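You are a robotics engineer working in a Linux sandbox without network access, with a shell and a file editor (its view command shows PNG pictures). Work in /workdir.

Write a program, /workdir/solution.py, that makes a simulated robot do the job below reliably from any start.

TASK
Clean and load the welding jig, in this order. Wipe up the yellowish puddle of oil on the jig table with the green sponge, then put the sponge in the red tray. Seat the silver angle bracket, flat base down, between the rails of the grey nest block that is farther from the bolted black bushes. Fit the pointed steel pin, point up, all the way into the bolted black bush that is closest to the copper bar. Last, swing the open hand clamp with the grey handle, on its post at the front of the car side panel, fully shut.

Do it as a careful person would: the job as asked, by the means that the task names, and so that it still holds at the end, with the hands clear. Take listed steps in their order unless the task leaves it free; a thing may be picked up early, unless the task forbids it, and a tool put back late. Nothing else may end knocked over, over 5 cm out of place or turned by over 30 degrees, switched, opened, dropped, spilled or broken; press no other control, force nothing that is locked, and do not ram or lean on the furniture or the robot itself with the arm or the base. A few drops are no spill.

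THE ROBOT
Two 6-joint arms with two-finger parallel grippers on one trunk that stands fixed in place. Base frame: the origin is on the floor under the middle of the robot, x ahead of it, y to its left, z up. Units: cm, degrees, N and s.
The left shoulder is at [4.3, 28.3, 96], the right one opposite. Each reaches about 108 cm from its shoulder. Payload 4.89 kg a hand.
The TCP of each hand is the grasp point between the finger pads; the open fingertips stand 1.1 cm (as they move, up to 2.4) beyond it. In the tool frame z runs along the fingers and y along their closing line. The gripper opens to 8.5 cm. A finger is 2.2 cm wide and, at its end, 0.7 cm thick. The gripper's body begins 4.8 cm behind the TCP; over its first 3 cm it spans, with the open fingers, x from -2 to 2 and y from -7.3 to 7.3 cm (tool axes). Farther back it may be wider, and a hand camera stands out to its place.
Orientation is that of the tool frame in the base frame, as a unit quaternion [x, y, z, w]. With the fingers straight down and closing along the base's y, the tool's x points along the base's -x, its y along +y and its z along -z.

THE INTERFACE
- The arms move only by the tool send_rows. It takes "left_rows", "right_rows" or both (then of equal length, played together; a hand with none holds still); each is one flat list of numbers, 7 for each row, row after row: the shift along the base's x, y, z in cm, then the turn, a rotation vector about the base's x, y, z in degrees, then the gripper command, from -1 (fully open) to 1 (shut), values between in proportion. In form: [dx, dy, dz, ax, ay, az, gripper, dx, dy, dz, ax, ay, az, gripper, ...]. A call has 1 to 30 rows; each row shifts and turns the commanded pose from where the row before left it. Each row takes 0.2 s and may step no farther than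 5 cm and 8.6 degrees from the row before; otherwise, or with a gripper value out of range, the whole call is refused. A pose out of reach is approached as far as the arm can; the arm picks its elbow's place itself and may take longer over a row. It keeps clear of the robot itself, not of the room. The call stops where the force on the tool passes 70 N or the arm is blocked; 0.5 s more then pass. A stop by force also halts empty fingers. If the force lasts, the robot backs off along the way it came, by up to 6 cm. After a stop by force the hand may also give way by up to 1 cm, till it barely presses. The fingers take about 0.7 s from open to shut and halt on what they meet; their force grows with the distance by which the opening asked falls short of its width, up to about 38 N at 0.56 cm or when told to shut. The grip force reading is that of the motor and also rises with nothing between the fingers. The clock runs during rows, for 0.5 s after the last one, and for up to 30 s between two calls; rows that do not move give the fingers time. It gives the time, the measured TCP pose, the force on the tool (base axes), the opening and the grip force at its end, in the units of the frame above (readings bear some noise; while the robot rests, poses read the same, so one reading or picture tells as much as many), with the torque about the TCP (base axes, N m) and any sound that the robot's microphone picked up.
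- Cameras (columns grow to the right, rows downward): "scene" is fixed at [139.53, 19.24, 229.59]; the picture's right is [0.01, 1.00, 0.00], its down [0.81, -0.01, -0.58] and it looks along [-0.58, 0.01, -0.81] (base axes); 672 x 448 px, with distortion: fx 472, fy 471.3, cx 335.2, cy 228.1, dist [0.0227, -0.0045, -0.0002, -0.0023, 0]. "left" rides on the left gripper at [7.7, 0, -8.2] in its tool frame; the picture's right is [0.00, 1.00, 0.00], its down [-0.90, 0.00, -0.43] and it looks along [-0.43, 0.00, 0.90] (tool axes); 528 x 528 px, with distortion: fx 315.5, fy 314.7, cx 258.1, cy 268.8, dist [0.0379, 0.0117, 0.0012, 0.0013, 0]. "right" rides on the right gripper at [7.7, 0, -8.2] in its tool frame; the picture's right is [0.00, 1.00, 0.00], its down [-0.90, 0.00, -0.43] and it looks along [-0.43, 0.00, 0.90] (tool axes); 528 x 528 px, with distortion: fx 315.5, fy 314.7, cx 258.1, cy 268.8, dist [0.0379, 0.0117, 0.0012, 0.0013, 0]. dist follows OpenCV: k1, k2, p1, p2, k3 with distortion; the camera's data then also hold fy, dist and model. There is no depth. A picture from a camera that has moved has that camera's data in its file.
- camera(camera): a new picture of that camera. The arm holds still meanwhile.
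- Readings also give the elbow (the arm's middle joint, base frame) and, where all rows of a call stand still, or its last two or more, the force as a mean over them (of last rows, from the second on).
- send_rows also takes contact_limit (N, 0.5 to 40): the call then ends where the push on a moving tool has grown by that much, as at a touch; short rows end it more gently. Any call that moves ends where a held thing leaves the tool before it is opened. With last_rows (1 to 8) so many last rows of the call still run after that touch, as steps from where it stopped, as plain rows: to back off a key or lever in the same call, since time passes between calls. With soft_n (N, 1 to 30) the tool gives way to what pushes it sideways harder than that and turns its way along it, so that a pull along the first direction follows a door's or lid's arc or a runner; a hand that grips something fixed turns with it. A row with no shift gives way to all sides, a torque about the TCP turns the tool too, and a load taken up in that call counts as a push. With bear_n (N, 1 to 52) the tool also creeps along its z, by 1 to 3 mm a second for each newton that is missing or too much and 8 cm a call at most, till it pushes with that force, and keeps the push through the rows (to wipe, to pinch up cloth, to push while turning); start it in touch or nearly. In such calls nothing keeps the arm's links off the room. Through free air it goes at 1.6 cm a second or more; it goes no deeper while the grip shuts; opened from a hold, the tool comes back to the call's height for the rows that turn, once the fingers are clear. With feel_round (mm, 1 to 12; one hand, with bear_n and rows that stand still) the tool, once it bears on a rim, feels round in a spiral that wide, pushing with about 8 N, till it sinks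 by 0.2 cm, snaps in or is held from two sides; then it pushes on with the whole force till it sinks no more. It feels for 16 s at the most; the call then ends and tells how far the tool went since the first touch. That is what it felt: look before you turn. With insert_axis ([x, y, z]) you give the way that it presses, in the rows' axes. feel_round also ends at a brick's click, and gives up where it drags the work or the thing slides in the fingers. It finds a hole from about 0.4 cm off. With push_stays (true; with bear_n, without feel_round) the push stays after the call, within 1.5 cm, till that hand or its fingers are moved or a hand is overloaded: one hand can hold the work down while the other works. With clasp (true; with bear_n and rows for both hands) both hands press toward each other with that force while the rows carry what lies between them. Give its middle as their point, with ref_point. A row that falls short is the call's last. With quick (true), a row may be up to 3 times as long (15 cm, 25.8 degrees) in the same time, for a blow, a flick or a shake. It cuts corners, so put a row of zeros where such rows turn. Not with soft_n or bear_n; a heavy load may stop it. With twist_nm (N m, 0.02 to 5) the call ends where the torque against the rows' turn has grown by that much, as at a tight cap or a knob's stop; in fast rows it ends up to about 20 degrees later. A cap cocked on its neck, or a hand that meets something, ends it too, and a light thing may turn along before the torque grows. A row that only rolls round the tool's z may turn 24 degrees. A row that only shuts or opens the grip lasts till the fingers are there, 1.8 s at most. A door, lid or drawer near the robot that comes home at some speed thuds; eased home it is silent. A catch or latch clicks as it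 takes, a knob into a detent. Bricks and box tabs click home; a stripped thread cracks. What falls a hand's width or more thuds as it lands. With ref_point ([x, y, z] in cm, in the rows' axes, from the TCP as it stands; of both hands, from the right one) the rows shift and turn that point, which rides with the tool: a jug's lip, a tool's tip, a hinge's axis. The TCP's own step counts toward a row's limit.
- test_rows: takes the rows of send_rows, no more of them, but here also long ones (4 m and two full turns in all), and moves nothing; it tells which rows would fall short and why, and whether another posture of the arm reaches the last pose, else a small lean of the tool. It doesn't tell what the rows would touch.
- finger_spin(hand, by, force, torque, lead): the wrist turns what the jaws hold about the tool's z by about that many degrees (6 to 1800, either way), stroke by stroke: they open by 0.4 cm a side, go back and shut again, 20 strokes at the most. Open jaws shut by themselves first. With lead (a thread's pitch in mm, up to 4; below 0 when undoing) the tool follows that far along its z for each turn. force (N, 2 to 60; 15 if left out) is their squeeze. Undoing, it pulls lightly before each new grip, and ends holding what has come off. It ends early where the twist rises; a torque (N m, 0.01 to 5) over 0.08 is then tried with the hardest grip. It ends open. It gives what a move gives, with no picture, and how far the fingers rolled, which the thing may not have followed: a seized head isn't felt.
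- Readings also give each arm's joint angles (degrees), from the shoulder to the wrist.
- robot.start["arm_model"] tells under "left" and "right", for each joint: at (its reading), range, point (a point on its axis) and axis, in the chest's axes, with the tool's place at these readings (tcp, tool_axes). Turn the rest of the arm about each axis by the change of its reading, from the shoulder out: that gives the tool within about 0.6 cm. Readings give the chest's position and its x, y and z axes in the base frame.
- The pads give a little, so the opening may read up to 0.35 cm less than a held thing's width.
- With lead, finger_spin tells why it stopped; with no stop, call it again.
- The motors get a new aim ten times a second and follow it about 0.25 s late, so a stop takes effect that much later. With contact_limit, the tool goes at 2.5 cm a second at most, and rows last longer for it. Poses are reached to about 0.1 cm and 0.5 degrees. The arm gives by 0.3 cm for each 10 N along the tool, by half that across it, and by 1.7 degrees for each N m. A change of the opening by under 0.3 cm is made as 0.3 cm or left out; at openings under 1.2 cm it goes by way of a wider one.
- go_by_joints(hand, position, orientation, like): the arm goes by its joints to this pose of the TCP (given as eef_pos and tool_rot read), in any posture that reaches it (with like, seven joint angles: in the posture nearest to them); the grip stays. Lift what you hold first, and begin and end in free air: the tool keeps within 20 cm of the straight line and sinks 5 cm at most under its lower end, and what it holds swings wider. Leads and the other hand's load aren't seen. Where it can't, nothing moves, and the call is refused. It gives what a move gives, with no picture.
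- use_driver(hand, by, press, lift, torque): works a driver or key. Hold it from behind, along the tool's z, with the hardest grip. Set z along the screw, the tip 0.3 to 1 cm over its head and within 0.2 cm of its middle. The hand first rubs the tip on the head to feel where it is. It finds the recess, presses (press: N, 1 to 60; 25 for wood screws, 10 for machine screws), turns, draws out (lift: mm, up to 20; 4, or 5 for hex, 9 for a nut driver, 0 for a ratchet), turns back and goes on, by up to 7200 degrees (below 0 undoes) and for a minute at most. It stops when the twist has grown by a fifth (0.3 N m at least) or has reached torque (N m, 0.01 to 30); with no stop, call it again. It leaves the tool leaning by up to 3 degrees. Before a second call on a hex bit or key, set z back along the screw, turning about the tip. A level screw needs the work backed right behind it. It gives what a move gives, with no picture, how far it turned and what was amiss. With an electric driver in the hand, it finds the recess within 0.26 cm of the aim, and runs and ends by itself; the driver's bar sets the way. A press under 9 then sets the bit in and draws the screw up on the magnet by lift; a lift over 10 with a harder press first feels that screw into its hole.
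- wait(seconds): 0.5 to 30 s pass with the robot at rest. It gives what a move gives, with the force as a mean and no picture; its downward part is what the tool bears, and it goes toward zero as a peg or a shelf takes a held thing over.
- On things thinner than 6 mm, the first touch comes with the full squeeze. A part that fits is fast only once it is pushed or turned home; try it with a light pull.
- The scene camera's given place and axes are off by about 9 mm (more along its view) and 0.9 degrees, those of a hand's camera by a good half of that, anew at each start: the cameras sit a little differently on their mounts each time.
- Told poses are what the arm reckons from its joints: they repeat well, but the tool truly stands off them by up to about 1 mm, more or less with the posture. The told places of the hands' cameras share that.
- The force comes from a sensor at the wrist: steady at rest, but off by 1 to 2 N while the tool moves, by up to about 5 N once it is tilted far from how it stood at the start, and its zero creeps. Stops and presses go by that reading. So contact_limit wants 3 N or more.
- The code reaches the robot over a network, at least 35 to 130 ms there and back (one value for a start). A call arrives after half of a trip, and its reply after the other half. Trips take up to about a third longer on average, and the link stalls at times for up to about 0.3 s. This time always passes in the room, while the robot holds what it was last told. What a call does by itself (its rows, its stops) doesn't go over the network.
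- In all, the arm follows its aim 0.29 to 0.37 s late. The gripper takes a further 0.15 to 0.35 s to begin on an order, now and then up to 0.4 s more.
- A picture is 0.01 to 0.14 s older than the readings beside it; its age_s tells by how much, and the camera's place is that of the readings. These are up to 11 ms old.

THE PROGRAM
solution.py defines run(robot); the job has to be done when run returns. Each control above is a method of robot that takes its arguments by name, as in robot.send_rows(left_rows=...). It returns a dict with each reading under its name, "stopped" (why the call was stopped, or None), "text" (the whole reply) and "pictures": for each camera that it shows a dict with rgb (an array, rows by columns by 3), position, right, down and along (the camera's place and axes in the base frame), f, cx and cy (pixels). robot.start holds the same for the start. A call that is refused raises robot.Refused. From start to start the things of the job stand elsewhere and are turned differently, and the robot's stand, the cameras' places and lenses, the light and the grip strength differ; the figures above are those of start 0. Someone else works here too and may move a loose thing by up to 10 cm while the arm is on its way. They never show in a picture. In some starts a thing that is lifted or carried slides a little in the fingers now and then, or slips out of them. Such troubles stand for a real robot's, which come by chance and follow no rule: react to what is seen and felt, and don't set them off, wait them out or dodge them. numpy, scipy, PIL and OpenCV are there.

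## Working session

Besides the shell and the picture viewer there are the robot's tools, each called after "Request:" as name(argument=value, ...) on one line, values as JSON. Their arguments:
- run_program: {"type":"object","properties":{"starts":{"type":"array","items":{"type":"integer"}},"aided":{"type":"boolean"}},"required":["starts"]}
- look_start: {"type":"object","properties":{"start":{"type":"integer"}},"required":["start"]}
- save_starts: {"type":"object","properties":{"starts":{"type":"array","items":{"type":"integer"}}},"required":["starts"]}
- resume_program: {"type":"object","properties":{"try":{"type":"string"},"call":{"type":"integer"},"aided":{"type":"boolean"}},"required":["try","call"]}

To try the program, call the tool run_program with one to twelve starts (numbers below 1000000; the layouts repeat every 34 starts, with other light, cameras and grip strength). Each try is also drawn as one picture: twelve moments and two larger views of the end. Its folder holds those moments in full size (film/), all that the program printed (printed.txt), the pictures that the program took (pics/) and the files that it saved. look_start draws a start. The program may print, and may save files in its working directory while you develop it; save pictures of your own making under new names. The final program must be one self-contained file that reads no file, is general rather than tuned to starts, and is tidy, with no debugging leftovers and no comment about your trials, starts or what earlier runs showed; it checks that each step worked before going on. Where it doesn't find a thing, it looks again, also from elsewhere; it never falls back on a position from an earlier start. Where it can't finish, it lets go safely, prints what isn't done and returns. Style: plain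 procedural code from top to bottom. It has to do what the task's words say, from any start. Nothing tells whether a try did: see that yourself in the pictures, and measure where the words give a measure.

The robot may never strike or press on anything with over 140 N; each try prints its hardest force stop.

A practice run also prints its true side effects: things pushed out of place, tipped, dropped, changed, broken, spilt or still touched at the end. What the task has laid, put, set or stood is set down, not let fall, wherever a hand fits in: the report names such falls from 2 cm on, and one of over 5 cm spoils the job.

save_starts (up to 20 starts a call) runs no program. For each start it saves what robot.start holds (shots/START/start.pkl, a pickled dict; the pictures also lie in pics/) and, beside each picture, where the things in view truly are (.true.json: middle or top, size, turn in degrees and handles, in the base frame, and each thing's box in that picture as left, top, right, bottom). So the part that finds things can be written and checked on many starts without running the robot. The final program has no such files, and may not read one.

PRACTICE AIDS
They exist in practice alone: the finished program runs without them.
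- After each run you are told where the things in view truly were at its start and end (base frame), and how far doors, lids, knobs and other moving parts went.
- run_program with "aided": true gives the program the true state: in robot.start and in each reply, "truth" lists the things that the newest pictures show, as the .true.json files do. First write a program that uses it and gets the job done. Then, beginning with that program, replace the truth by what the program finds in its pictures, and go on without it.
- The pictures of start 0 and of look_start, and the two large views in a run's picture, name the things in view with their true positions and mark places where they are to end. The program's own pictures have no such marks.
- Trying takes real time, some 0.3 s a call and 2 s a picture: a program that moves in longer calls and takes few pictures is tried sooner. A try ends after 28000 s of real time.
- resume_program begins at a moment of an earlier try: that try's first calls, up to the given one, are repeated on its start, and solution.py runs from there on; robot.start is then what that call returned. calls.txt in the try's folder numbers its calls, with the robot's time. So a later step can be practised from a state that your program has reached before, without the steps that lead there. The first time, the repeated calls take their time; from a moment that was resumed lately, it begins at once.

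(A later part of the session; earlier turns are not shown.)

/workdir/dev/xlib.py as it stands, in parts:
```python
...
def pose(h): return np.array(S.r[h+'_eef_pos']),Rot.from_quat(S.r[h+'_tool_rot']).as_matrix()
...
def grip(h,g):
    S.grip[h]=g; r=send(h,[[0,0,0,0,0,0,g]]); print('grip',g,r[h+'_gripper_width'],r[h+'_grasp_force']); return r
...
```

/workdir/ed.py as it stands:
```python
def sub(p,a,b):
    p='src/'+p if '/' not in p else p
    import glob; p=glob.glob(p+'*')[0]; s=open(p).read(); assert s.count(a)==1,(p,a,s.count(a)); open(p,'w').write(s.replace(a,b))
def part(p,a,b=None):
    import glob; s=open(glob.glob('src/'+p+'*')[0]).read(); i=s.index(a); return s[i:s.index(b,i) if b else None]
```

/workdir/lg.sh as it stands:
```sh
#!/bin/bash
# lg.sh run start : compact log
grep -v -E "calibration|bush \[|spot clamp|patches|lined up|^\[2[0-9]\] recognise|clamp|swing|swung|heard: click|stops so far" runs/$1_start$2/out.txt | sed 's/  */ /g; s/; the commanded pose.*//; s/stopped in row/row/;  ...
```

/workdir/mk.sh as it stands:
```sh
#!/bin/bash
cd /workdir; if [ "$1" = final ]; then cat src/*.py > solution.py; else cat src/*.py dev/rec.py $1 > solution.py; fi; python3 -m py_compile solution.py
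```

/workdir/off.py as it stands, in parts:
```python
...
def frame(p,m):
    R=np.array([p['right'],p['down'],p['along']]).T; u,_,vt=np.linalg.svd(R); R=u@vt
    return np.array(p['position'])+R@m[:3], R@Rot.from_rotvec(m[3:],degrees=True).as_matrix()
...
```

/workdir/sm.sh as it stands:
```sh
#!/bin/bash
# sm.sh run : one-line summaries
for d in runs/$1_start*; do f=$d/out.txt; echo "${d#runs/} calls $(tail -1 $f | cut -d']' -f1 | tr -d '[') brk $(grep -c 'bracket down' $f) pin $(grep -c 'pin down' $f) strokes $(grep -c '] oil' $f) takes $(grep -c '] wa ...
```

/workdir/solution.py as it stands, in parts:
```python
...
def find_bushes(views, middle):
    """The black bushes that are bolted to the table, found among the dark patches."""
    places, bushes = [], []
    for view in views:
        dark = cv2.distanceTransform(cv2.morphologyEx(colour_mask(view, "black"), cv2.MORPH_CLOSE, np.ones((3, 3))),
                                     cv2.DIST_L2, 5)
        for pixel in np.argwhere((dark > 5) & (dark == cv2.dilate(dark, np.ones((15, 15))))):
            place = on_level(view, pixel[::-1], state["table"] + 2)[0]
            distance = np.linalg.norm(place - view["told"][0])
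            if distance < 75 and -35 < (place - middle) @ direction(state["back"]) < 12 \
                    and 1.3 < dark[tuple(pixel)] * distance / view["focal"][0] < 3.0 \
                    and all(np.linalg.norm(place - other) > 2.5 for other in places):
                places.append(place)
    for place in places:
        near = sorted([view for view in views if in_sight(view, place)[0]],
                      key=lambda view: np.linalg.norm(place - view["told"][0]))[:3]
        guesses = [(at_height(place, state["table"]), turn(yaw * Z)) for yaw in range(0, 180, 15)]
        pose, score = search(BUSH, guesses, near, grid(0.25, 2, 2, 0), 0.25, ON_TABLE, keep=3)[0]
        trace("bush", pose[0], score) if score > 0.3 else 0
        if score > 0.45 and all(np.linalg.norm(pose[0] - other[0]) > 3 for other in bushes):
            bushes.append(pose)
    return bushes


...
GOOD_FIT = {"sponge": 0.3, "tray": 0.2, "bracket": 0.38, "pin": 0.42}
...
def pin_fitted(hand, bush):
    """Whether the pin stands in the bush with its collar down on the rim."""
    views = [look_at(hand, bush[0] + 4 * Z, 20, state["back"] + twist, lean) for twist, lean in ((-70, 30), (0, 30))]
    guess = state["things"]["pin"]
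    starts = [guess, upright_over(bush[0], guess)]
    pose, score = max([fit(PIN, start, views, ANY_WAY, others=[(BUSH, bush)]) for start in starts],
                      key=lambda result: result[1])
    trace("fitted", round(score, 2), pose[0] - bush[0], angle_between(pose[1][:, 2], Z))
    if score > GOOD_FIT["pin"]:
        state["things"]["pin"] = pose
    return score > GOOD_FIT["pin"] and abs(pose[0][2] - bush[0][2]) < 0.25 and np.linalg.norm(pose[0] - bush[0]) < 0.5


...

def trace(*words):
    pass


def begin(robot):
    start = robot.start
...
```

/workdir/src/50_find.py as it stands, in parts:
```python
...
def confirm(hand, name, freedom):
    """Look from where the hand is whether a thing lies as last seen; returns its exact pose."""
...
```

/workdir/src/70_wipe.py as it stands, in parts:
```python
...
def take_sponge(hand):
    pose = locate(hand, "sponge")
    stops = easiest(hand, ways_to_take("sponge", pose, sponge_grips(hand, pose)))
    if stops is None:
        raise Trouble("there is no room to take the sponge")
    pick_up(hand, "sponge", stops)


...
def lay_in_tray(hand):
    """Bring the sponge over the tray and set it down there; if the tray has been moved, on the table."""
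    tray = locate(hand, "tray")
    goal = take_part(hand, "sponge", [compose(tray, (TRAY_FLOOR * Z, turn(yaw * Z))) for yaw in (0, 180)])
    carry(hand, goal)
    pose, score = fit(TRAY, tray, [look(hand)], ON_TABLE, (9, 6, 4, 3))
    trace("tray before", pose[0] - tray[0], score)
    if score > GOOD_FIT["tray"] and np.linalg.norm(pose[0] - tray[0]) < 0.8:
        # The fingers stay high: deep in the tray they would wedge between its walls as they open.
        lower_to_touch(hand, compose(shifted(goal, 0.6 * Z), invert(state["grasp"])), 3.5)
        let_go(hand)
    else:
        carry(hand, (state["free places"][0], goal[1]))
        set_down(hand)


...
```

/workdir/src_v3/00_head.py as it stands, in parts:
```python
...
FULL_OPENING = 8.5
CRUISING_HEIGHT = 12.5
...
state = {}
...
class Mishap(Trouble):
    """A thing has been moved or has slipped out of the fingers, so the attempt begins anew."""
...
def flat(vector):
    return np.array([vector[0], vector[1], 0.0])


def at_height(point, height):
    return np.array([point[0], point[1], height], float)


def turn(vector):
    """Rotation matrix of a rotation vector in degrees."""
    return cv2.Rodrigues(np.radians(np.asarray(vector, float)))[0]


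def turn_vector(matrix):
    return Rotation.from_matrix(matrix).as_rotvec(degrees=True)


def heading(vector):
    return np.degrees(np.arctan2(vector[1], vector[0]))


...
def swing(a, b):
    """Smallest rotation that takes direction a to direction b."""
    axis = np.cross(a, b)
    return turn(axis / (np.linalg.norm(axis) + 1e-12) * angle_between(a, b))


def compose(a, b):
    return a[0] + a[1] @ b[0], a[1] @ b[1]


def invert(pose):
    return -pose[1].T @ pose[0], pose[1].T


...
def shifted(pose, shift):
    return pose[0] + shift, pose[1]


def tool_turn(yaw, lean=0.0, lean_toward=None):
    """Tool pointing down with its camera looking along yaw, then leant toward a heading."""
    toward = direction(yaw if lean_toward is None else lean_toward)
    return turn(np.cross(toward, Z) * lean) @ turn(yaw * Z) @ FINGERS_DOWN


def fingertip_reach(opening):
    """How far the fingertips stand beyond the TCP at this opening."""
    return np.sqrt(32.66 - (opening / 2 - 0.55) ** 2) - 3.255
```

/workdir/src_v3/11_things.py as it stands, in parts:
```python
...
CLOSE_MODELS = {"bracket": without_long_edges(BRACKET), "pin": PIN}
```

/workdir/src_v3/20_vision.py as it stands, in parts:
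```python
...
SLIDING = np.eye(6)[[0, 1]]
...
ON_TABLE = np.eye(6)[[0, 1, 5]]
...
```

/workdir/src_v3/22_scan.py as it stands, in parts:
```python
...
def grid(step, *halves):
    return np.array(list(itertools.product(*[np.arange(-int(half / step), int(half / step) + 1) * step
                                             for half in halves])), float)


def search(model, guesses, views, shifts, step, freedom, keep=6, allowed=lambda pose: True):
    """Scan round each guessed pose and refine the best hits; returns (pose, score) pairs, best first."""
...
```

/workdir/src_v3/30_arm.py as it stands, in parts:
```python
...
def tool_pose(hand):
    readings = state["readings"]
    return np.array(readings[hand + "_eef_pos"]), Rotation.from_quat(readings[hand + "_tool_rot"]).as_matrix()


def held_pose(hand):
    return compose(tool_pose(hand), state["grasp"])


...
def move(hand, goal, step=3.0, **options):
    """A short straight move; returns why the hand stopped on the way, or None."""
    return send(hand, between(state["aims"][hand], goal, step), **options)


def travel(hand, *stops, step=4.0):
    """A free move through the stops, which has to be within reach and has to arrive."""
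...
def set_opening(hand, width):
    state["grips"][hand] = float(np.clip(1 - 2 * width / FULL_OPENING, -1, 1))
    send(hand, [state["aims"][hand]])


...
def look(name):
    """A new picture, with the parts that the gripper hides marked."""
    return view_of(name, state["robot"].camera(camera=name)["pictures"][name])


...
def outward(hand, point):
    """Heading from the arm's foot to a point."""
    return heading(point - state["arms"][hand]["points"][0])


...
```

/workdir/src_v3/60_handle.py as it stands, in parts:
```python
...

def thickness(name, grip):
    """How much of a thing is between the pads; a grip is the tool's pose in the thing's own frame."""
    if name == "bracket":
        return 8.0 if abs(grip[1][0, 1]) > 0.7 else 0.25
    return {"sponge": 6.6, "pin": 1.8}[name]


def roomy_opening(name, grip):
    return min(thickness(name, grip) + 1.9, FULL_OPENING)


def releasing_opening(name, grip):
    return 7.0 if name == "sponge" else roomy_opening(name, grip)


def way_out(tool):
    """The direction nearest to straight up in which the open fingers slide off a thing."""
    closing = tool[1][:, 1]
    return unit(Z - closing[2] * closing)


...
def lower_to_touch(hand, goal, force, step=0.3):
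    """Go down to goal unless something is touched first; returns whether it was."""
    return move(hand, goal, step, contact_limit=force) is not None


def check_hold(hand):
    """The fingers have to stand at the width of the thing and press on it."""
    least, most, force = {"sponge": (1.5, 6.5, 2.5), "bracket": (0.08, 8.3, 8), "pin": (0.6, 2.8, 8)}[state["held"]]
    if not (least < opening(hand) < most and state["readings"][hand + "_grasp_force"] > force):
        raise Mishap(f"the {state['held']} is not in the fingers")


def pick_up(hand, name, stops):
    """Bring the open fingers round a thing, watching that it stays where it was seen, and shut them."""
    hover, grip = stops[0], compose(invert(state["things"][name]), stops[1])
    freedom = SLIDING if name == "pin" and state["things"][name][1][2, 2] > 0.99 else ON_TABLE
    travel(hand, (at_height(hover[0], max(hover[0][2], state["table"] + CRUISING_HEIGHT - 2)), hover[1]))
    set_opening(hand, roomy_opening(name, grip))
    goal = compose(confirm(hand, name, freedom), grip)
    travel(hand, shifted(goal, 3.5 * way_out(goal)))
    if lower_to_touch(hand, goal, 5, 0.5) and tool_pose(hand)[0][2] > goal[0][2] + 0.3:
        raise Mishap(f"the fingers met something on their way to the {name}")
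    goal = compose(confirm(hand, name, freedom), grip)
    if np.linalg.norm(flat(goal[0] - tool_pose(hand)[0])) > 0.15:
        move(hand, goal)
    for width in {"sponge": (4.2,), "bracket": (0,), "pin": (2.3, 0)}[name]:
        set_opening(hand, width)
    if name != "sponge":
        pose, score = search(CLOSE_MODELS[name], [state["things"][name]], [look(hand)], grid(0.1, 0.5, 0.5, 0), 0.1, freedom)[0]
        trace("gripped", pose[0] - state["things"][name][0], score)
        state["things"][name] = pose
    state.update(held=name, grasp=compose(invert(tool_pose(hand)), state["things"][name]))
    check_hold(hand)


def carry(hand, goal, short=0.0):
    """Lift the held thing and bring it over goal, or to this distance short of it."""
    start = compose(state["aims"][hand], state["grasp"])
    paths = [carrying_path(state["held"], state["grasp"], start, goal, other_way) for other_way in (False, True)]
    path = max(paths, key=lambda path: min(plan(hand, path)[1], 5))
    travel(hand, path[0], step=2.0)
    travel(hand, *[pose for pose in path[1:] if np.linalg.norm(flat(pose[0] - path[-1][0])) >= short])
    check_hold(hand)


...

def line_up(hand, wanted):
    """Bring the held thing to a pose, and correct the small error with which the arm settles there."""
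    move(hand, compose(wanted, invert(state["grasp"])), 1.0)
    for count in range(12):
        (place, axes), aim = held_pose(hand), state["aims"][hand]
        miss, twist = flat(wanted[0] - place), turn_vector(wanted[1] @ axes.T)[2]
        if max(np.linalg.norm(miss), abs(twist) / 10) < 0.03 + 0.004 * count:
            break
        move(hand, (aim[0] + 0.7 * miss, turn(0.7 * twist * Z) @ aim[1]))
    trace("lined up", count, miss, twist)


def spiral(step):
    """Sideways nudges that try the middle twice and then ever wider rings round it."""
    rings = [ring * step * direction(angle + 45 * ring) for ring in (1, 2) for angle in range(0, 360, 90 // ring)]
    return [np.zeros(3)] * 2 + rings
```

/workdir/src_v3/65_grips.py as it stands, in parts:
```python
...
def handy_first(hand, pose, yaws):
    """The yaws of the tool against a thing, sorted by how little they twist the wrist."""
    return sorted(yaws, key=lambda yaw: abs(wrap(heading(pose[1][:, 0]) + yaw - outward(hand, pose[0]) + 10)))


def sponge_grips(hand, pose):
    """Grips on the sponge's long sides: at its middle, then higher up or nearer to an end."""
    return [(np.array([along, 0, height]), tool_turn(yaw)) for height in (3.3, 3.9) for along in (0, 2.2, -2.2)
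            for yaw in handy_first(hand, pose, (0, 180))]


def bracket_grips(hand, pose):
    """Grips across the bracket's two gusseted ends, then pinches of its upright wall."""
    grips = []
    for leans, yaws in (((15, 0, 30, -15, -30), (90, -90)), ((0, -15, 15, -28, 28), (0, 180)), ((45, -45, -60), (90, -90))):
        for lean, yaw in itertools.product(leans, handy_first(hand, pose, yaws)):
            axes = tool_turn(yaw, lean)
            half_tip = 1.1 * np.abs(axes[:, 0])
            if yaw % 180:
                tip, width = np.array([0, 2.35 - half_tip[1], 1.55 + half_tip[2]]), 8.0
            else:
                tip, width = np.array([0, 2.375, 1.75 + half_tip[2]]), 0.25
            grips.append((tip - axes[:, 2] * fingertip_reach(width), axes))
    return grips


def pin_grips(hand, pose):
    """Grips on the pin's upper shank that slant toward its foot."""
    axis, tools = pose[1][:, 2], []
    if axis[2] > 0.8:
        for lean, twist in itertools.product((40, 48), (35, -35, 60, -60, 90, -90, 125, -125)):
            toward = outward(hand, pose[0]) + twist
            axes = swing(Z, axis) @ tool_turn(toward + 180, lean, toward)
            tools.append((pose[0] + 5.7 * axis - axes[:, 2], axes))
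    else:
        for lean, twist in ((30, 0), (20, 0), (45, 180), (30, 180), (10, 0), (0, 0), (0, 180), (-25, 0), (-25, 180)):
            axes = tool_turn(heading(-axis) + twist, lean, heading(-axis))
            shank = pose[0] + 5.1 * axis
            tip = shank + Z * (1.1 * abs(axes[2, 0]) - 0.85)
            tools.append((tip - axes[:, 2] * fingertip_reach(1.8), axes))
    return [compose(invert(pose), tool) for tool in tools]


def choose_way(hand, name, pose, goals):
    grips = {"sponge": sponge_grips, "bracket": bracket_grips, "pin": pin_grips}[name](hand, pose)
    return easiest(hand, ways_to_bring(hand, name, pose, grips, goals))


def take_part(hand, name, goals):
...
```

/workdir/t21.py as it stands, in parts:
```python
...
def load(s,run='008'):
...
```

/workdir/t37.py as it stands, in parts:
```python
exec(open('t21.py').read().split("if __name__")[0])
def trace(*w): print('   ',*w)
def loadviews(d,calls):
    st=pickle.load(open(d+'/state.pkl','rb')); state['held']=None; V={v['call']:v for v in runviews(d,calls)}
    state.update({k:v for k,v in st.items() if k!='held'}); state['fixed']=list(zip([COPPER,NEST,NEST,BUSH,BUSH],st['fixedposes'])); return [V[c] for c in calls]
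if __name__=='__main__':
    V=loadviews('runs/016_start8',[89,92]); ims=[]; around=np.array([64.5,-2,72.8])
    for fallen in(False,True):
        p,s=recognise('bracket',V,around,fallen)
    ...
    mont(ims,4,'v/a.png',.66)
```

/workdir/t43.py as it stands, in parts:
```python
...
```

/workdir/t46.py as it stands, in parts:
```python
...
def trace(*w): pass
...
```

```bash
cd /workdir && cat > e4.py <<'E'
from ed import *
sub('60',part('60','def thickness','def releasing_opening'),'''def thickness(name, grip):
    """How much of a thing is between the pads; a grip is the tool's pose in the thing's own frame."""
    closing = np.abs(grip[1][:, 1])
    return {"sponge": 6.6, "bracket": 8.0 if closing[0] > 0.7 else 0.25, "pin": 8.1 if closing[2] > 0.7 else 1.8}[name]


def roomy_opening(name, grip):
    return min(thickness(name, grip) + (1.2 if name == "pin" else 1.9), FULL_OPENING)


''')
sub('60','"pin": (0.6, 2.8, 8)}','"pin": (0.6, 8.3, 8)}')
sub('60','''    for width in {"sponge": (4.2,), "bracket": (0,), "pin": (2.3, 0)}[name]:
        set_opening(hand, width)
''','''    set_opening(hand, 4.2 if name == "sponge" else 0)
''')
sub('65',part('65','def pin_grips','def choose_way'),'''def pin_grips(hand, pose):
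    """Grips on the upper shank that slant toward the foot; on a fallen pin also at the foot, or from end to end."""
    axis, tools = pose[1][:, 2], []
    if axis[2] > 0.8:
        for lean, twist in itertools.product((40, 48), (35, -35, 60, -60, 90, -90, 125, -125)):
            toward = outward(hand, pose[0]) + twist
            axes = swing(Z, axis) @ tool_turn(toward + 180, lean, toward)
            tools.append((pose[0] + 5.7 * axis - axes[:, 2], axes))
    else:
        slants = ((30, 0), (20, 0), (45, 180), (30, 180), (10, 0), (0, 0), (0, 180), (-25, 0), (-25, 180), (-45, 180))
        for along, (lean, twist) in itertools.product((5.1, 1.4), slants):
            axes = tool_turn(heading(-axis) + twist, lean, heading(-axis))
            tip = pose[0] + along * axis + Z * (1.1 * abs(axes[2, 0]) - 0.85)
            tools.append((tip - axes[:, 2] * fingertip_reach(1.8), axes))
        for lean, twist in itertools.product((0, 20, -20, 40, -40), (90, -90)):
            axes = tool_turn(heading(axis) + twist, lean)
            tip = pose[0] + 4 * axis + Z * (1.1 * abs(axes[2, 0]) - 1.0)
            tools.append((tip - axes[:, 2] * fingertip_reach(8.1), axes))
    return [compose(invert(pose), tool) for tool in tools]


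''')
E
python3 e4.py;  python3 t22.py pin_fallen 12 | cut -c1-150
```

```text
pin_fallen {'direct': 64, 'spare': 15, 'fail': 5} max t 42.8
   0 pin_fallen U50 V-5 head 127 gap 1.1 spare  th1.8 lean 29->29 yaw -7->-90 ease 32 n23 hmax 5.3 t16.3
   0 pin_fallen U51 V-2 head -116 gap 0.2 spare  th1.8 lean 9->9 yaw 108->-135 ease 5 n39 hmax 5.3 t25.7
   0 pin_fallen U44 V-7 head 102 gap 0.9 spare  th8.1 lean 0->0 yaw 57->0 ease 41 n19 hmax 5.3 t16.4
   0 pin_fallen U52 V0 head -157 gap 0.1 fail   NONE t21.7
   0 pin_fallen U50 V-6 head -20 gap 2.3 spare  th1.8 lean 0->0 yaw 25->45 ease 20 n22 hmax 5.4 t17.6
   1 pin_fallen U52 V1 head 132 gap 0.9 fail   NONE t5.2
   24 pin_fallen U40 V-10 head -11 gap 1.0 spare  th1.8 lean 0->0 yaw 34->45 ease 34 n17 hmax 5.2 t19.9
   24 pin_fallen U42 V-7 head -70 gap 0.1 spare  th1.8 lean 0->0 yaw 154->-180 ease 22 n19 hmax 5.4 t12.4
   24 pin_fallen U47 V-9 head 11 gap 0.4 spare  th1.8 lean 0->0 yaw -124->-89 ease 17 n21 hmax 5.3 t15.9
   29 pin_fallen U52 V-4 head -143 gap 0.9 fail   NONE t5.5
   29 pin_fallen U34 V-9 head 27 gap 1.1 spare  th1.8 lean 0->0 yaw -108->-90 ease 32 n15 hmax 5.3 t18.2
   29 pin_fallen U36 V-9 head -38 gap 0.9 spare  th1.8 lean 0->0 yaw 6->0 ease 30 n16 hmax 5.3 t18.4
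   29 pin_fallen U37 V-12 head -59 gap 4.2 spare  th1.8 lean 9->9 yaw 166->-180 ease 22 n23 hmax 1.2 t20.1
   29 pin_fallen U44 V-8 head 52 gap 0.1 spare  th1.8 lean 0->0 yaw -82->-90 ease 18 n19 hmax 5.3 t16.8
   29 pin_fallen U53 V-6 head -178 gap 0.5 fail   NONE t5.2
   29 pin_fallen U49 V-9 head -24 gap 2.7 spare  th1.8 lean 24->24 yaw 20->0 ease 36 n21 hmax 5.2 t16.5
   32 pin_fallen U33 V-19 head -40 gap 10.2 spare  th1.8 lean 0->0 yaw 5->0 ease 55 n11 hmax 1.2 t40.1
   32 pin_fallen U50 V-6 head -186 gap 2.5 fail   NONE t42.8
   32 pin_fallen U48 V-3 head 19 gap 0.9 spare  th1.8 lean 24->24 yaw 63->44 ease 18 n23 hmax 5.4 t28.5
   32 pin_fallen U49 V-4 head -15 gap 1.5 spare  th1.8 lean 24->24 yaw -149->-135 ease 17 n22 hmax 5.4 t31.2
```

```bash
cd /workdir && cat > e5.py <<'E'
from ed import *
sub('65',part('65','def sponge_grips','def bracket_grips'),'''def sponge_grips(hand, pose, heights=(4.1, 3.3)):
    """Grips on the sponge's long sides, at its middle or nearer to an end."""
    return [(np.array([along, 0, height]), tool_turn(yaw)) for height in heights for along in (0, 2.2, -2.2)
            for yaw in handy_first(hand, pose, (0, 180))]


''')
sub('70','sponge_grips(hand, pose)))','sponge_grips(hand, pose, (3.3, 4.1))))')
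sub('70','shifted(goal, 0.6 * Z)','shifted(goal, 0.5 * Z)')
E
python3 e5.py; cat > t47.py <<'E'
import pickle,re,sys,numpy as np,glob
np.set_printoptions(precision=2,suppress=True)
for d in sys.argv[1:]:
    log=pickle.load(open(d+'/log.pkl','rb')); n=[int(l[1:].split(']')[0]) for l in open(d+'/out.txt') if 'tray before' in l][-1]
    print(d)
    for i in range(n,n+9):
        k,kw,r=log[i]
        if k=='test_rows': continue
        print(' ',i,k,np.array(r['right_eef_pos']),r['right_gripper_width'],np.array(r['right_contact_force']),[(t['name'][:6],t['centre']) for t in r.get('truth',[]) if ('sponge' in t['name'] or 'tray' in t['name']) and 'centre' in t])
E
python3 t47.py runs/016_start32 runs/016_start15 | cut -c1-200
```

```text
runs/016_start32Traceback (most recent call last):
  File "/workdir/t47.py", line 9, in <module>
    print(' ',i,k,np.array(r['right_eef_pos']),r['right_gripper_width'],np.array(r['right_contact_force']),[(t['name'][:6],t['centre']) for t in r.get('truth',[]) if ('sponge' in t['name'] or 'tray' in t['name']) and 'centre' in t])
                           ~^^^^^^^^^^^^^^^^^
KeyError: 'right_eef_pos'
```

```bash
cd /workdir && sed -i "s/if k=='test_rows': continue/if k=='test_rows' or 'right_eef_pos' not in r: print('  ',i,k,[(t['name'][:6],t['centre']) for t in r.get('truth',[]) if ('sponge' in t['name'] or 'tray' in t['name']) and 'centre' in t]); continue/" t47.py; python3 t47.py runs/016_start32 runs/016_start15 | cut -c1-200
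```

```text
runs/016_start32
   122 camera [('scouri', [39.9, 30.2, 76.1]), ('shim t', [39.6, 29.7, 72.5])]
  123 send_rows [39.99 30.03 74.87] 4.35 [-0.3 -0.7  3. ] [('scouri', [40.0, 30.2, 73.1]), ('shim t', [39.6, 29.7, 72.5])]
  124 send_rows [40.   30.01 74.73] 6.99 [-0.2 -0.2 -0.2] [('scouri', [40.0, 30.2, 73.0]), ('shim t', [39.9, 30.1, 72.5])]
  125 send_rows [40.   29.96 77.77] 7.05 [ 0.2 -0.3 -0.4] [('scouri', [40.0, 30.2, 73.0]), ('shim t', [39.9, 30.1, 72.5])]
  126 send_rows [39.96 29.97 83.08] 7.05 [ 0.   0.4 -0.2] [('scouri', [40.0, 30.2, 73.0]), ('shim t', [39.9, 30.1, 72.5])]
   127 test_rows [('scouri', [40.0, 30.2, 73.0]), ('shim t', [39.9, 30.1, 72.5])]
  128 send_rows [40.73 30.67 93.74] 7.05 [ 0.5 -0.1 -0.1] [('scouri', [40.0, 30.2, 73.0]), ('shim t', [39.9, 30.1, 72.5])]
   129 camera [('scouri', [40.0, 30.2, 73.0]), ('shim t', [39.9, 30.1, 72.5])]
   130 test_rows [('scouri', [40.0, 30.2, 73.0]), ('shim t', [39.9, 30.1, 72.5])]
runs/016_start15
   74 camera [('scouri', [32.7, 30.0, 76.0]), ('shim t', [32.5, 29.7, 72.5])]
  75 send_rows [32.54 30.12 74.95] 4.36 [ 0.7 -0.2  1. ] [('scouri', [32.7, 30.0, 73.1]), ('shim t', [32.5, 29.7, 72.5])]
  76 send_rows [32.55 30.11 74.84] 7.0 [ 0.6  0.  -0.3] [('scouri', [32.9, 30.1, 73.0]), ('shim t', [32.7, 30.0, 72.5])]
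  77 send_rows [32.52 30.13 77.87] 7.08 [ 0.4  0.2 -0.5] [('scouri', [32.8, 30.1, 73.0]), ('shim t', [32.7, 30.0, 72.5])]
  78 send_rows [32.53 30.14 83.37] 7.08 [0.2 0.1 0. ] [('scouri', [32.8, 30.1, 73.0]), ('shim t', [32.7, 30.0, 72.5])]
   79 test_rows [('scouri', [32.8, 30.1, 73.0]), ('shim t', [32.7, 30.0, 72.5])]
  80 send_rows [33.29 30.96 94.1 ] 7.08 [ 0.2  0.6 -0.5] [('scouri', [32.8, 30.1, 73.0]), ('shim t', [32.7, 30.0, 72.5])]
   81 camera [('scouri', [32.8, 30.1, 73.0]), ('shim t', [32.7, 30.0, 72.5])]
   82 test_rows [('scouri', [32.8, 30.1, 73.0]), ('shim t', [32.7, 30.0, 72.5])]
```

```bash
cd /workdir && for s in 32 15; do grep -E "tray|sponge" runs/016_start$s/out.txt | cut -c1-150 | tail -14; echo; done
```

```text
[79] recognise sponge False [67.78 -6.53 70.87] 0.77
[79] recognise sponge True [67.78 -6.53 70.87] 0.77
[83] still sponge [-0.01 -0.15  0.  ] 0.8
[86] still sponge [-0.    0.08  0.  ] 0.84
[104] recognise tray False [39.55 29.79 70.87] 0.62
[107] locate sponge [64.23 10.04 70.9 ] 0.62
[110] recognise sponge False [64.21  9.91 70.87] 0.72
[110] recognise sponge True [64.21  9.91 70.87] 0.72
[111] way sponge True lean 0.0 0.0 yaw 83.33 135.01 6.6 54.43
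[114] still sponge [-0.05  0.02  0.  ] 0.74
[117] still sponge [ 0.03 -0.01  0.  ] 0.78
[122] tray before [-0.09 -0.14  0.  ] 0.47
[129] recognise tray False [39.79 30.06 70.87] 0.64
[129] sponge in tray [4.67 3.44 3.  ]

[30] recognise tray False [32.44 29.79 70.96] 0.82
[30] recognise sponge False [57.27 -9.08 70.96] 0.83
[33] locate sponge [57.2  -9.05 70.96] 0.77
[37] still sponge [ 0.08 -0.08  0.  ] 0.83
[40] still sponge [-0.04  0.01  0.  ] 0.72
[58] recognise tray False [32.41 29.91 70.96] 0.72
[61] locate sponge [57.19  9.14 70.98] 0.7
[62] way sponge True lean 0.38 0.0 yaw 74.95 135.1 6.6 59.46
[65] still sponge [-0.07 -0.06  0.  ] 0.78
[68] still sponge [-0.03 -0.03  0.  ] 0.58
[72] FAULT slide sponge [ 0.09  0.   -0.49] -3.38
[74] tray before [-0.01 -0.1   0.  ] 0.5
[81] recognise tray False [32.64 30.11 70.96] 0.69
[81] sponge in tray [4.71 3.44 3.  ]
```

```bash
cd /workdir && python3 - <<'E' | cut -c1-220
import pickle,numpy as np
np.set_printoptions(precision=2,suppress=True)
log=pickle.load(open('runs/016_start32/log.pkl','rb'))
for i in range(112,124):
    k,kw,r=log[i]
    if 'right_eef_pos' in r:
        rows=np.reshape(kw['right_rows'],(-1,7)); print(i,len(rows),rows.sum(0)[:6],np.array(r['right_eef_pos']),r['right_gripper_width'],np.array(r['right_contact_force']),[t['centre'] for t in r.get('truth',[]) if 'sponge' in t['name']],r['stopped'])
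    else: print(i,k)
E
```

```text
112 16 [  4.74   4.84 -11.06 -25.98   3.56  96.29] [64.52  9.86 81.18] 7.08 [ 0.1 -0.7  0.2] [[64.3, 10.0, 72.6]] None
113 1 [0. 0. 0. 0. 0. 0.] [64.51  9.85 81.19] 8.52 [ 0.  -0.5  0.3] [[64.3, 10.0, 72.6]] None
114 camera
115 1 [-0.05  0.02 -3.7   0.    0.   -0.12] [64.48  9.86 77.4 ] 8.52 [ 0.1 -0.6 -0.3] [[64.3, 10.0, 72.6]] None
116 8 [ 0.   0.  -3.5  0.   0.   0. ] [64.46  9.88 73.92] 8.52 [ 0.2 -0.1  0.3] [[64.3, 10.0, 72.6]] None
117 camera
118 1 [ 0.03 -0.01  0.    0.    0.   -0.06] [64.46  9.88 73.92] 8.52 [0.3 0.1 0.6] [[64.3, 10.0, 72.6]] None
119 1 [0. 0. 0. 0. 0. 0.] [64.51  9.92 74.14] 4.41 [-0.5 -0.8  4.5] [[64.6, 10.0, 72.6]] None
120 3 [0.   0.   5.11 0.   0.   0.  ] [64.45  9.83 79.01] 4.32 [ 0.4 -0.5 -0.3] [[64.5, 10.0, 77.0]] None
121 16 [-24.43  20.13  -0.94   0.47  -0.18  52.22] [39.99 30.   78.14] 4.32 [ 1.1 -0.6  0.2] [[39.9, 30.2, 76.1]] None
122 camera
123 12 [ 0.   0.  -3.3  0.   0.   0. ] [39.99 30.03 74.87] 4.35 [-0.3 -0.7  3. ] [[40.0, 30.2, 73.1]] None
```

```bash
cd /workdir && cat > e6.py <<'E'
from ed import *
lu=part('60','def line_up','def spiral'); sub('60',lu,'')
sub('60',part('60','def pick_up','def carry('),'''def line_up(hand, wanted, within=0.03):
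    """Bring the grasp to a pose, and correct the small error with which the arm settles there."""
    move(hand, compose(wanted, invert(state["grasp"])), 2.0)
    for count in range(12):
        (place, axes), aim = held_pose(hand), state["aims"][hand]
        miss, twist = flat(wanted[0] - place), turn_vector(wanted[1] @ axes.T)[2]
        if max(np.linalg.norm(miss), abs(twist) / 10) < within + 0.004 * count:
            break
        move(hand, (aim[0] + 0.7 * miss, turn(0.7 * twist * Z) @ aim[1]))
    trace("lined up", count, miss, twist)


def pick_up(hand, name, stops):
    """Bring the open fingers round a thing, watching that it stays where it was seen, and shut them."""
    hover, grip = stops[0], compose(invert(state["things"][name]), stops[1])
    freedom = SLIDING if name == "pin" and state["things"][name][1][2, 2] > 0.99 else ON_TABLE
    state["grasp"], approach = invert(grip), 3.5 * way_out(hover)
    travel(hand, (at_height(hover[0], max(hover[0][2], state["table"] + CRUISING_HEIGHT - 2)), hover[1]))
    set_opening(hand, roomy_opening(name, grip))
    pose = confirm(hand, name, freedom)
    line_up(hand, shifted(pose, approach), 0.12)
    if lower_to_touch(hand, shifted(state["aims"][hand], -approach), 5, 0.5) and held_pose(hand)[0][2] > pose[0][2] + 0.3:
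        raise Mishap(f"the fingers met something on their way to the {name}")
    pose = confirm(hand, name, freedom)
    if np.linalg.norm(flat(pose[0] - held_pose(hand)[0])) > 0.2:
        move(hand, shifted(state["aims"][hand], flat(pose[0] - held_pose(hand)[0])))
    set_opening(hand, 4.2 if name == "sponge" else 0)
    if name != "sponge":
        pose, score = search(CLOSE_MODELS[name], [pose], [look(hand)], grid(0.1, 0.5, 0.5, 0), 0.1, freedom)[0]
        trace("gripped", pose[0] - state["things"][name][0], score)
        state["grasp"] = compose(invert(tool_pose(hand)), pose)
    state["held"] = name
    check_hold(hand)


''')
E
python3 e6.py; ./mk.sh; python3 t43.py | grep -v recognise | sed 's/array//g; s/np.float64//g; s/dtype=float32//g; s/  */ /g'
```

```text
runs/016_start15 pin [138, 141] 0 off 5.2 -> (([-0.02, 0.12, -0.04]), 2) 13.9 s
runs/016_start17 bracket [137, 140] 0 off 6.9 -> (([ 0.02, -0.12, -0.1 ]), 0) 6.8 s
runs/016_start17 bracket [158, 161] 44 off 2.7 -> (([-0.04, -0.03, -0.24]), 43) 25.2 s
runs/016_start17 pin [204, 207] 98 off 3.1 -> (([ 0. , -0.12, -0.08]), 97) 3.8 s
runs/016_start17 pin [221, 224] 98 off 0.9 -> (([ 0.02, -0.09, -0.08]), 97) 3.4 s
runs/016_start17 pin [252, 255] 98 off 2.1 -> (([ 0.06, -0.02, -0.08]), 97) 3.4 s
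runs/016_start17 pin [274, 277] 98 off 3.2 -> (([ 0.1 , 0.02, -0.19]), 98) 13.1 s
runs/016_start30 bracket [104, 107] 0 off 7.6 -> (([ 0.04, 0.09, -0.05]), 0) 6.1 s
runs/016_start30 bracket [127, 130] 0 off 2.4 -> (([-0.03, 0.01, -0.05]), 0) 6.3 s
runs/016_start30 pin [183, 186] 98 off 5.2 -> (([ 0.07, 0.01, -0.03]), 97) 3.6 s
runs/016_start30 pin [207, 210] 98 off 1.1 -> (([ 0. , 0.05, -0.03]), 97) 3.7 s
runs/016_start32 bracket [150, 153] 0 off 2.8 -> (([-0.08, -0.17, -0.13]), 0) 6.6 s
runs/016_start32 bracket [161, 164] 0 off 4.9 -> (([-0.09, -0.17, -0.13]), 0) 6.7 s
runs/016_start32 pin [263, 266] 98 off 2.0 -> (([ 0.06, -0.14, -0.11]), 97) 14.0 s
runs/016_start32 pin [287, 290] 98 off 49.7 -> None 13.2 s
runs/016_start32 pin [295, 298] 98 off 2.1 -> (([-0.16, 0.17, -0.11]), 97) 13.0 s
runs/016_start8 bracket [89, 92] 0 off 7.8 -> (([0.06, 0.09, 0.05]), 0) 7.3 s
```

```bash
cd /workdir && python3 - <<'E'
from ed import *
sub('75','''    if score > GOOD_FIT["pin"]:
        state["things"]["pin"] = pose
    return score > GOOD_FIT["pin"] and abs''','''    if score > 0.4:
        state["things"]["pin"] = pose
    return score > 0.4 and abs''')
sub('40','''        trace("bush", pose[0], score) if score > 0.3 else 0
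''','')
E
cat > final.py <<'E'
# build the deliverable: concatenated sources without the trace calls; report unused names
import glob,re,ast,sys,collections
s=''.join(open(f).read() for f in sorted(glob.glob('src/*.py')))
s=s.replace('def trace(*words):\n    pass\n\n\n','')
s='\n'.join(l for l in s.split('\n') if not re.match(r'\s*trace\(',l))
assert 'trace' not in s
tree=ast.parse(s); open(sys.argv[1] if len(sys.argv)>1 else 'solution.py','w').write(s)
loads=collections.Counter(n.id for n in ast.walk(tree) if isinstance(n,ast.Name) and isinstance(n.ctx,ast.Load))
import builtins
top=set(dir(builtins))
for n in tree.body:
    names=[n.name] if isinstance(n,(ast.FunctionDef,ast.ClassDef)) else [a.asname or a.name for a in n.names] if isinstance(n,(ast.Import,ast.ImportFrom)) else [m.id for m in ast.walk(n) if isinstance(m,ast.Name) and isinstance(m.ctx,ast.Store)]
    top|=set(names)
    for x in names:
        if not loads[x] and x!='run': print('unused global',x)
for f in tree.body:
    if isinstance(f,ast.FunctionDef):
        st={m.id for m in ast.walk(f) if isinstance(m,ast.Name) and isinstance(m.ctx,ast.Store)}|{m.arg for m in ast.walk(f) if isinstance(m,ast.arg)}|{m.name for m in ast.walk(f) if isinstance(m,(ast.FunctionDef,ast.ExceptHandler)) and m is not f and m.name}
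        ld={m.id for m in ast.walk(f) if isinstance(m,ast.Name) and isinstance(m.ctx,ast.Load)}
        if st-ld-{'_'}: print('unused in',f.name,st-ld-{'_'})
        if ld-st-top: print('UNDEFINED in',f.name,ld-st-top)
print('lines',s.count('\n'),'long',[(i+1,len(l)) for i,l in enumerate(s.split('\n')) if len(l)>120])
E
python3 final.py v/final.py; ./mk.sh
```

```text
unused global tool_force
unused in poses_by_colour {'around'}
unused in pick_up {'score'}
lines 1796 long [(177, 126), (197, 121), (584, 126), (779, 121), (793, 122), (817, 121), (1016, 124), (1172, 122), (1218, 122), (1309, 124), (1356, 136), (1647, 127), (1704, 124), (1790, 129)]
```

```bash
cd /workdir && ./mk.sh dev/fault.py
```

```text
(no output)
```

Request:
run_program(starts=[8,32,30], aided=true)

```text
start 8: the program ran to its end; ended at 499 s after 341 calls; force stops 0; side effects: none; picture: runs/017_start8/film.png
truly, at the start (base frame, cm): scouring sponge middle [53.7, -12.7, 72.6]; shim tray middle [29.0, 26.2, 72.5], turned -45.0 degrees; gusset bracket middle [64.3, -2.1, 72.8], turned -45.0 degrees; left bracket nest top [57.3, 20.5, 74.0], turned -45.0 degrees; locating pin middle [72.8, -13.4, 75.0], turned -45.0 degrees; left pin bush top [95.5, -20.5, 71.0], turned -45.0 degrees; front middle hand clamp middle [45.2, 48.1, 125.0], turned to 75.0 degrees (shut 0.0, open 75.0)
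truly, at the end (base frame, cm): scouring sponge middle [29.2, 26.1, 73.0]; shim tray middle [29.0, 26.2, 72.5], turned -45.0 degrees; gusset bracket middle [57.3, 20.6, 75.8], turned -46.0 degrees; left bracket nest top [57.3, 20.5, 74.0], turned -45.0 degrees; locating pin middle [95.4, -20.5, 75.0], turned -128.0 degrees; left pin bush top [95.5, -20.5, 71.0], turned -45.0 degrees; front middle hand clamp middle [50.4, 53.2, 119.5], turned to -0.0 degrees (shut 0.0, open 75.0)
truly, parts that move: front middle hand clamp turns from 0 (shut) to 75 (open) degrees: 75 at the start, -0 to 75 on the way, -0 at the end; front left hand clamp turns from 0 (shut) to 75 (open) degrees: -0 at the start, -0 to -0 on the way, -0 at the end
The job is done.
ok cpu 141

start 32: the program ran to its end; ended at 458 s after 319 calls; force stops 0; side effects: none; picture: runs/017_start32/film.png
truly, at the start (base frame, cm): scouring sponge middle [64.4, -9.2, 72.6]; shim tray middle [39.6, 29.7, 72.5], turned -45.0 degrees; gusset bracket middle [75.0, 1.4, 72.8], turned -45.0 degrees; left bracket nest top [67.9, 24.1, 74.0], turned -45.0 degrees; locating pin middle [83.4, -9.9, 75.0], turned -45.0 degrees; left pin bush top [106.1, -16.9, 71.0], turned -45.0 degrees; front middle hand clamp middle [55.8, 51.6, 125.0], turned to 75.0 degrees (shut 0.0, open 75.0)
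truly, at the end (base frame, cm): scouring sponge middle [39.5, 29.7, 73.0]; shim tray middle [39.6, 29.7, 72.5], turned -45.0 degrees; gusset bracket middle [67.9, 24.1, 75.8], turned -45.0 degrees; left bracket nest top [67.9, 24.1, 74.0], turned -45.0 degrees; locating pin middle [106.1, -17.0, 75.0], turned -94.0 degrees; left pin bush top [106.1, -16.9, 71.0], turned -45.0 degrees; front middle hand clamp middle [61.0, 56.8, 119.5], turned to -0.0 degrees (shut 0.0, open 75.0)
truly, parts that move: front middle hand clamp turns from 0 (shut) to 75 (open) degrees: 75 at the start, -0 to 75 on the way, -0 at the end; front left hand clamp turns from 0 (shut) to 75 (open) degrees: -0 at the start, -0 to -0 on the way, -0 at the end
The job is done.
ok cpu 81

start 30: the program ran to its end; ended at 276 s after 204 calls; force stops 0; side effects: none; picture: runs/017_start30/film.png
truly, at the start (base frame, cm): scouring sponge middle [34.0, -57.0, 72.6]; shim tray middle [44.0, -12.0, 72.5], turned -90.0 degrees; gusset bracket middle [49.0, -57.0, 72.8], turned -90.0 degrees; left bracket nest top [60.0, -36.0, 74.0], turned -90.0 degrees; locating pin middle [47.0, -71.0, 75.0], turned -90.0 degrees; left pin bush top [58.0, -92.0, 71.0], turned -90.0 degrees; front middle hand clamp middle [71.0, -8.0, 125.0], turned to 75.0 degrees (shut 0.0, open 75.0); front left hand clamp middle [78.4, 29.7, 119.4], turned to -0.0 degrees (shut 0.0, open 75.0)
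truly, at the end (base frame, cm): scouring sponge middle [44.1, -12.4, 73.0]; shim tray middle [44.0, -12.0, 72.5], turned -90.0 degrees; gusset bracket middle [60.0, -36.1, 75.8], turned -89.0 degrees; left bracket nest top [60.0, -36.0, 74.0], turned -90.0 degrees; locating pin middle [58.1, -92.0, 75.0], turned -90.0 degrees; left pin bush top [58.0, -92.0, 71.0], turned -90.0 degrees; front middle hand clamp middle [78.3, -8.0, 119.5], turned to -0.0 degrees (shut 0.0, open 75.0); front left hand clamp middle [78.4, 29.7, 119.4], turned to -0.0 degrees (shut 0.0, open 75.0)
truly, parts that move: front middle hand clamp turns from 0 (shut) to 75 (open) degrees: 75 at the start, -0 to 75 on the way, -0 at the end; front left hand clamp turns from 0 (shut) to 75 (open) degrees: -0 at the start, -0 to -0 on the way, -0 at the end
The job is done.
ok cpu 38
```

```bash
cd /workdir; ./sm.sh 017; ./lg.sh 017 8 | grep -v -E "truth held|in hand|nest " | tail -n +5 | head -120
```

```text
017_start30 calls 204 brk 3 pin 2 strokes 1 takes 3 moved 2 left 0 stops 0 | The job is done. ok cpu 38 
017_start32 calls 319 brk 1 pin 1 strokes 1 takes 8 moved 0 left 3 stops 3 | The job is done. ok cpu 81 
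017_start8 calls 341 brk 1 pin 1 strokes 1 takes 11 moved 1 left 2 stops 2 | The job is done. ok cpu 141 
[49] oil [] 1.0
[52] recognise tray poses_by_colour 1103 0.68 [28.95 26.27 72.52] 0
[55] locate sponge [53.49 5.59 71.04] (np.float64(0.7602991380804098), np.float64(205.34509649539083))
[56] way sponge True lean 0.36 0.0 yaw 74.89 134.83 6.6 65.21
[59] still sponge [-0.05 -0.06 0. ] 0.88
[63] still sponge [-0. 0.01 0. ] 0.63
[66] FAULT slide sponge [ 0.31 0. -0.14] -6.69
[68] tray before [ 0.02 -0.05 0. ] 0.58
[75] recognise tray poses_by_colour 1213 0.7 [28.96 26.27 72.52] 0
[75] sponge in tray [4.89 3.36 3. ]
[78] locate bracket [64.39 -2.08 71.02] (np.float64(0.5747147023874973), np.float64(344.1787284224668))
[79] way bracket True lean 15.0 15.0 yaw 45.04 45.0 8.0 52.15
[82] still bracket [-0.05 0.02 0. ] 0.63
[85] still bracket [0.01 0.07 0. ] 0.57
[87] gripped [-0.07 0.07 0. ] 0.61
[89] FAULT drop bracket [60.12 11.16 76.28]
[97] locate bracket [60.5 10.92 71.02] (np.float64(0.1259071470842067), np.float64(-113.44457494542101))
[100] recognise bracket poses_askew 245 0.58 [61.86 10.38 74.46] 31
[101] way bracket True lean 35.19 15.0 yaw 52.04 45.0 8.0 45.25
[104] still bracket [-0.01 0.19 0. ] 0.47
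[108] still bracket [0.14 0.12 0. ] 0.42
[110] gripped [-0.19 0.08 0. ] 0.32
[112] FAULT drop bracket [57.93 19.13 77.06]
[120] locate bracket [58.2 19.13 71.02] (np.float64(0.40447456359800965), np.float64(27.047645556524056))
[123] recognise bracket poses_askew 305 0.62 [57.86 19.67 76.95] 20
[124] way bracket True lean 8.5 15.0 yaw 46.68 45.0 8.0 39.31
[127] still bracket [-0.05 -0.01 0. ] 0.52
[131] still bracket [0.07 0.06 0. ] 0.43
[133] gripped [-0.07 -0.01 0. ] 0.43
[144] bracket down [0. 0. 0.] 0.18
[153] seated 0.66 [ 0.04 -0.1 -0.02] 1.79
[156] locate pin [ 72.84 -13.37 71.02] (np.float64(0.6397701806545331), np.float64(126.258209201718))
[157] way pin True lean 40.0 40.0 yaw -121.8 -121.88 1.8 44.45
[160] still pin [ 0.05 -0.13 0. ] 0.86
[163] still pin [-0.01 0.01 0. ] 0.83
[165] gripped [-0.04 0.03 0. ] 0.76
[167] FAULT drop pin [ 84.11 -16.96 76.27]
[174] locate pin [ 83.95 -17.6 71.02] (0.0, -inf)
[177] recognise pin poses_fallen 51 0.42 [ 77.96 -18.93 72.24] 97
[178] way pin True lean 30.0 67.0 yaw 19.4 -120.0 1.8 20.31
[181] still pin [ 0.15 -0.02 0. ] 0.65
[185] still pin [0.37 0.13 0. ] 0.64
[188] gripped [-0.19 -0.06 0. ] 0.53
[190] STOP: row 9 (right hand): the held thing left the tool
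[196] locate pin [ 84.37 -19.54 71.02] (0.0, -inf)
[199] recognise pin poses_fallen 59 0.48 [ 81.61 -14.61 72.24] 97
[206] way pin False lean 0.0 0.0 yaw -47.71 -90.0 1.8 47.44
[209] still pin [-0.16 -0.12 0. ] 0.4
[212] still pin [0.04 0. 0. ] 0.25
[217] locate pin [ 84.27 -17.48 72.73] (np.float64(0.5001781097260701), np.float64(90.50753382741888))
[220] recognise pin poses_fallen 62 0.49 [ 81.57 -14.56 72.24] 97
[220] recognise pin poses_fallen 62 0.49 [ 81.57 -14.56 72.24] 97
[227] way pin False lean 0.0 0.0 yaw -47.71 -90.0 1.8 47.44
[230] still pin [-0.14 -0.21 0. ] 0.39
[234] still pin [0.07 0.04 0. ] 0.27
[239] locate pin [ 84.31 -17.51 72.73] (np.float64(0.5065283047878792), np.float64(92.85611798775486))
[242] recognise pin poses_fallen 63 0.49 [ 81.6 -14.58 72.24] 97
[249] way pin False lean 0.0 0.0 yaw -47.72 -90.0 1.8 47.44
[252] still pin [-0.16 -0.15 0. ] 0.39
[255] still pin [0.06 0.01 0. ] 0.28
[260] locate pin [ 84.28 -17.49 72.73] (np.float64(0.5066565346351982), np.float64(93.33507337902043))
[263] recognise pin poses_fallen 75 0.54 [ 81.93 -14.31 72.24] 97
[270] way pin False lean 0.0 0.0 yaw 41.38 -0.0 8.1 49.6
[273] still pin [-0.01 -0.01 0. ] 0.58
[276] still pin [0.1 0.18 0. ] 0.5
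[278] gripped [-0.15 0.03 0. ] 0.6
[280] STOP: row 8 (right hand): the held thing left the tool
[281] TRUTH moved locating pin [ 73.6 -11.7 72.2] [76. -8.7 72.2] -179.0 98
[286] locate pin [ 69.62 -13.27 71.02] (0.0, -inf)
[289] recognise pin poses_fallen 41 0.45 [76.06 -8.61 72.24] 97
[290] way pin True lean 30.0 67.0 yaw -37.8 -120.0 1.8 20.36
[293] still pin [-0.03 -0.13 0. ] 0.65
[296] still pin [ 0.25 -0.21 0. ] 0.66
[299] gripped [-0.07 -0.02 0. ] 0.56
[302] bush 0.64 [-0.08 -0.1 0. ]
[312] pin down [0. 0. 0.] 2.31
[313] pin home -0.27
[322] fitted 0.67 [-0.15 0.04 0.02] 0.2
```

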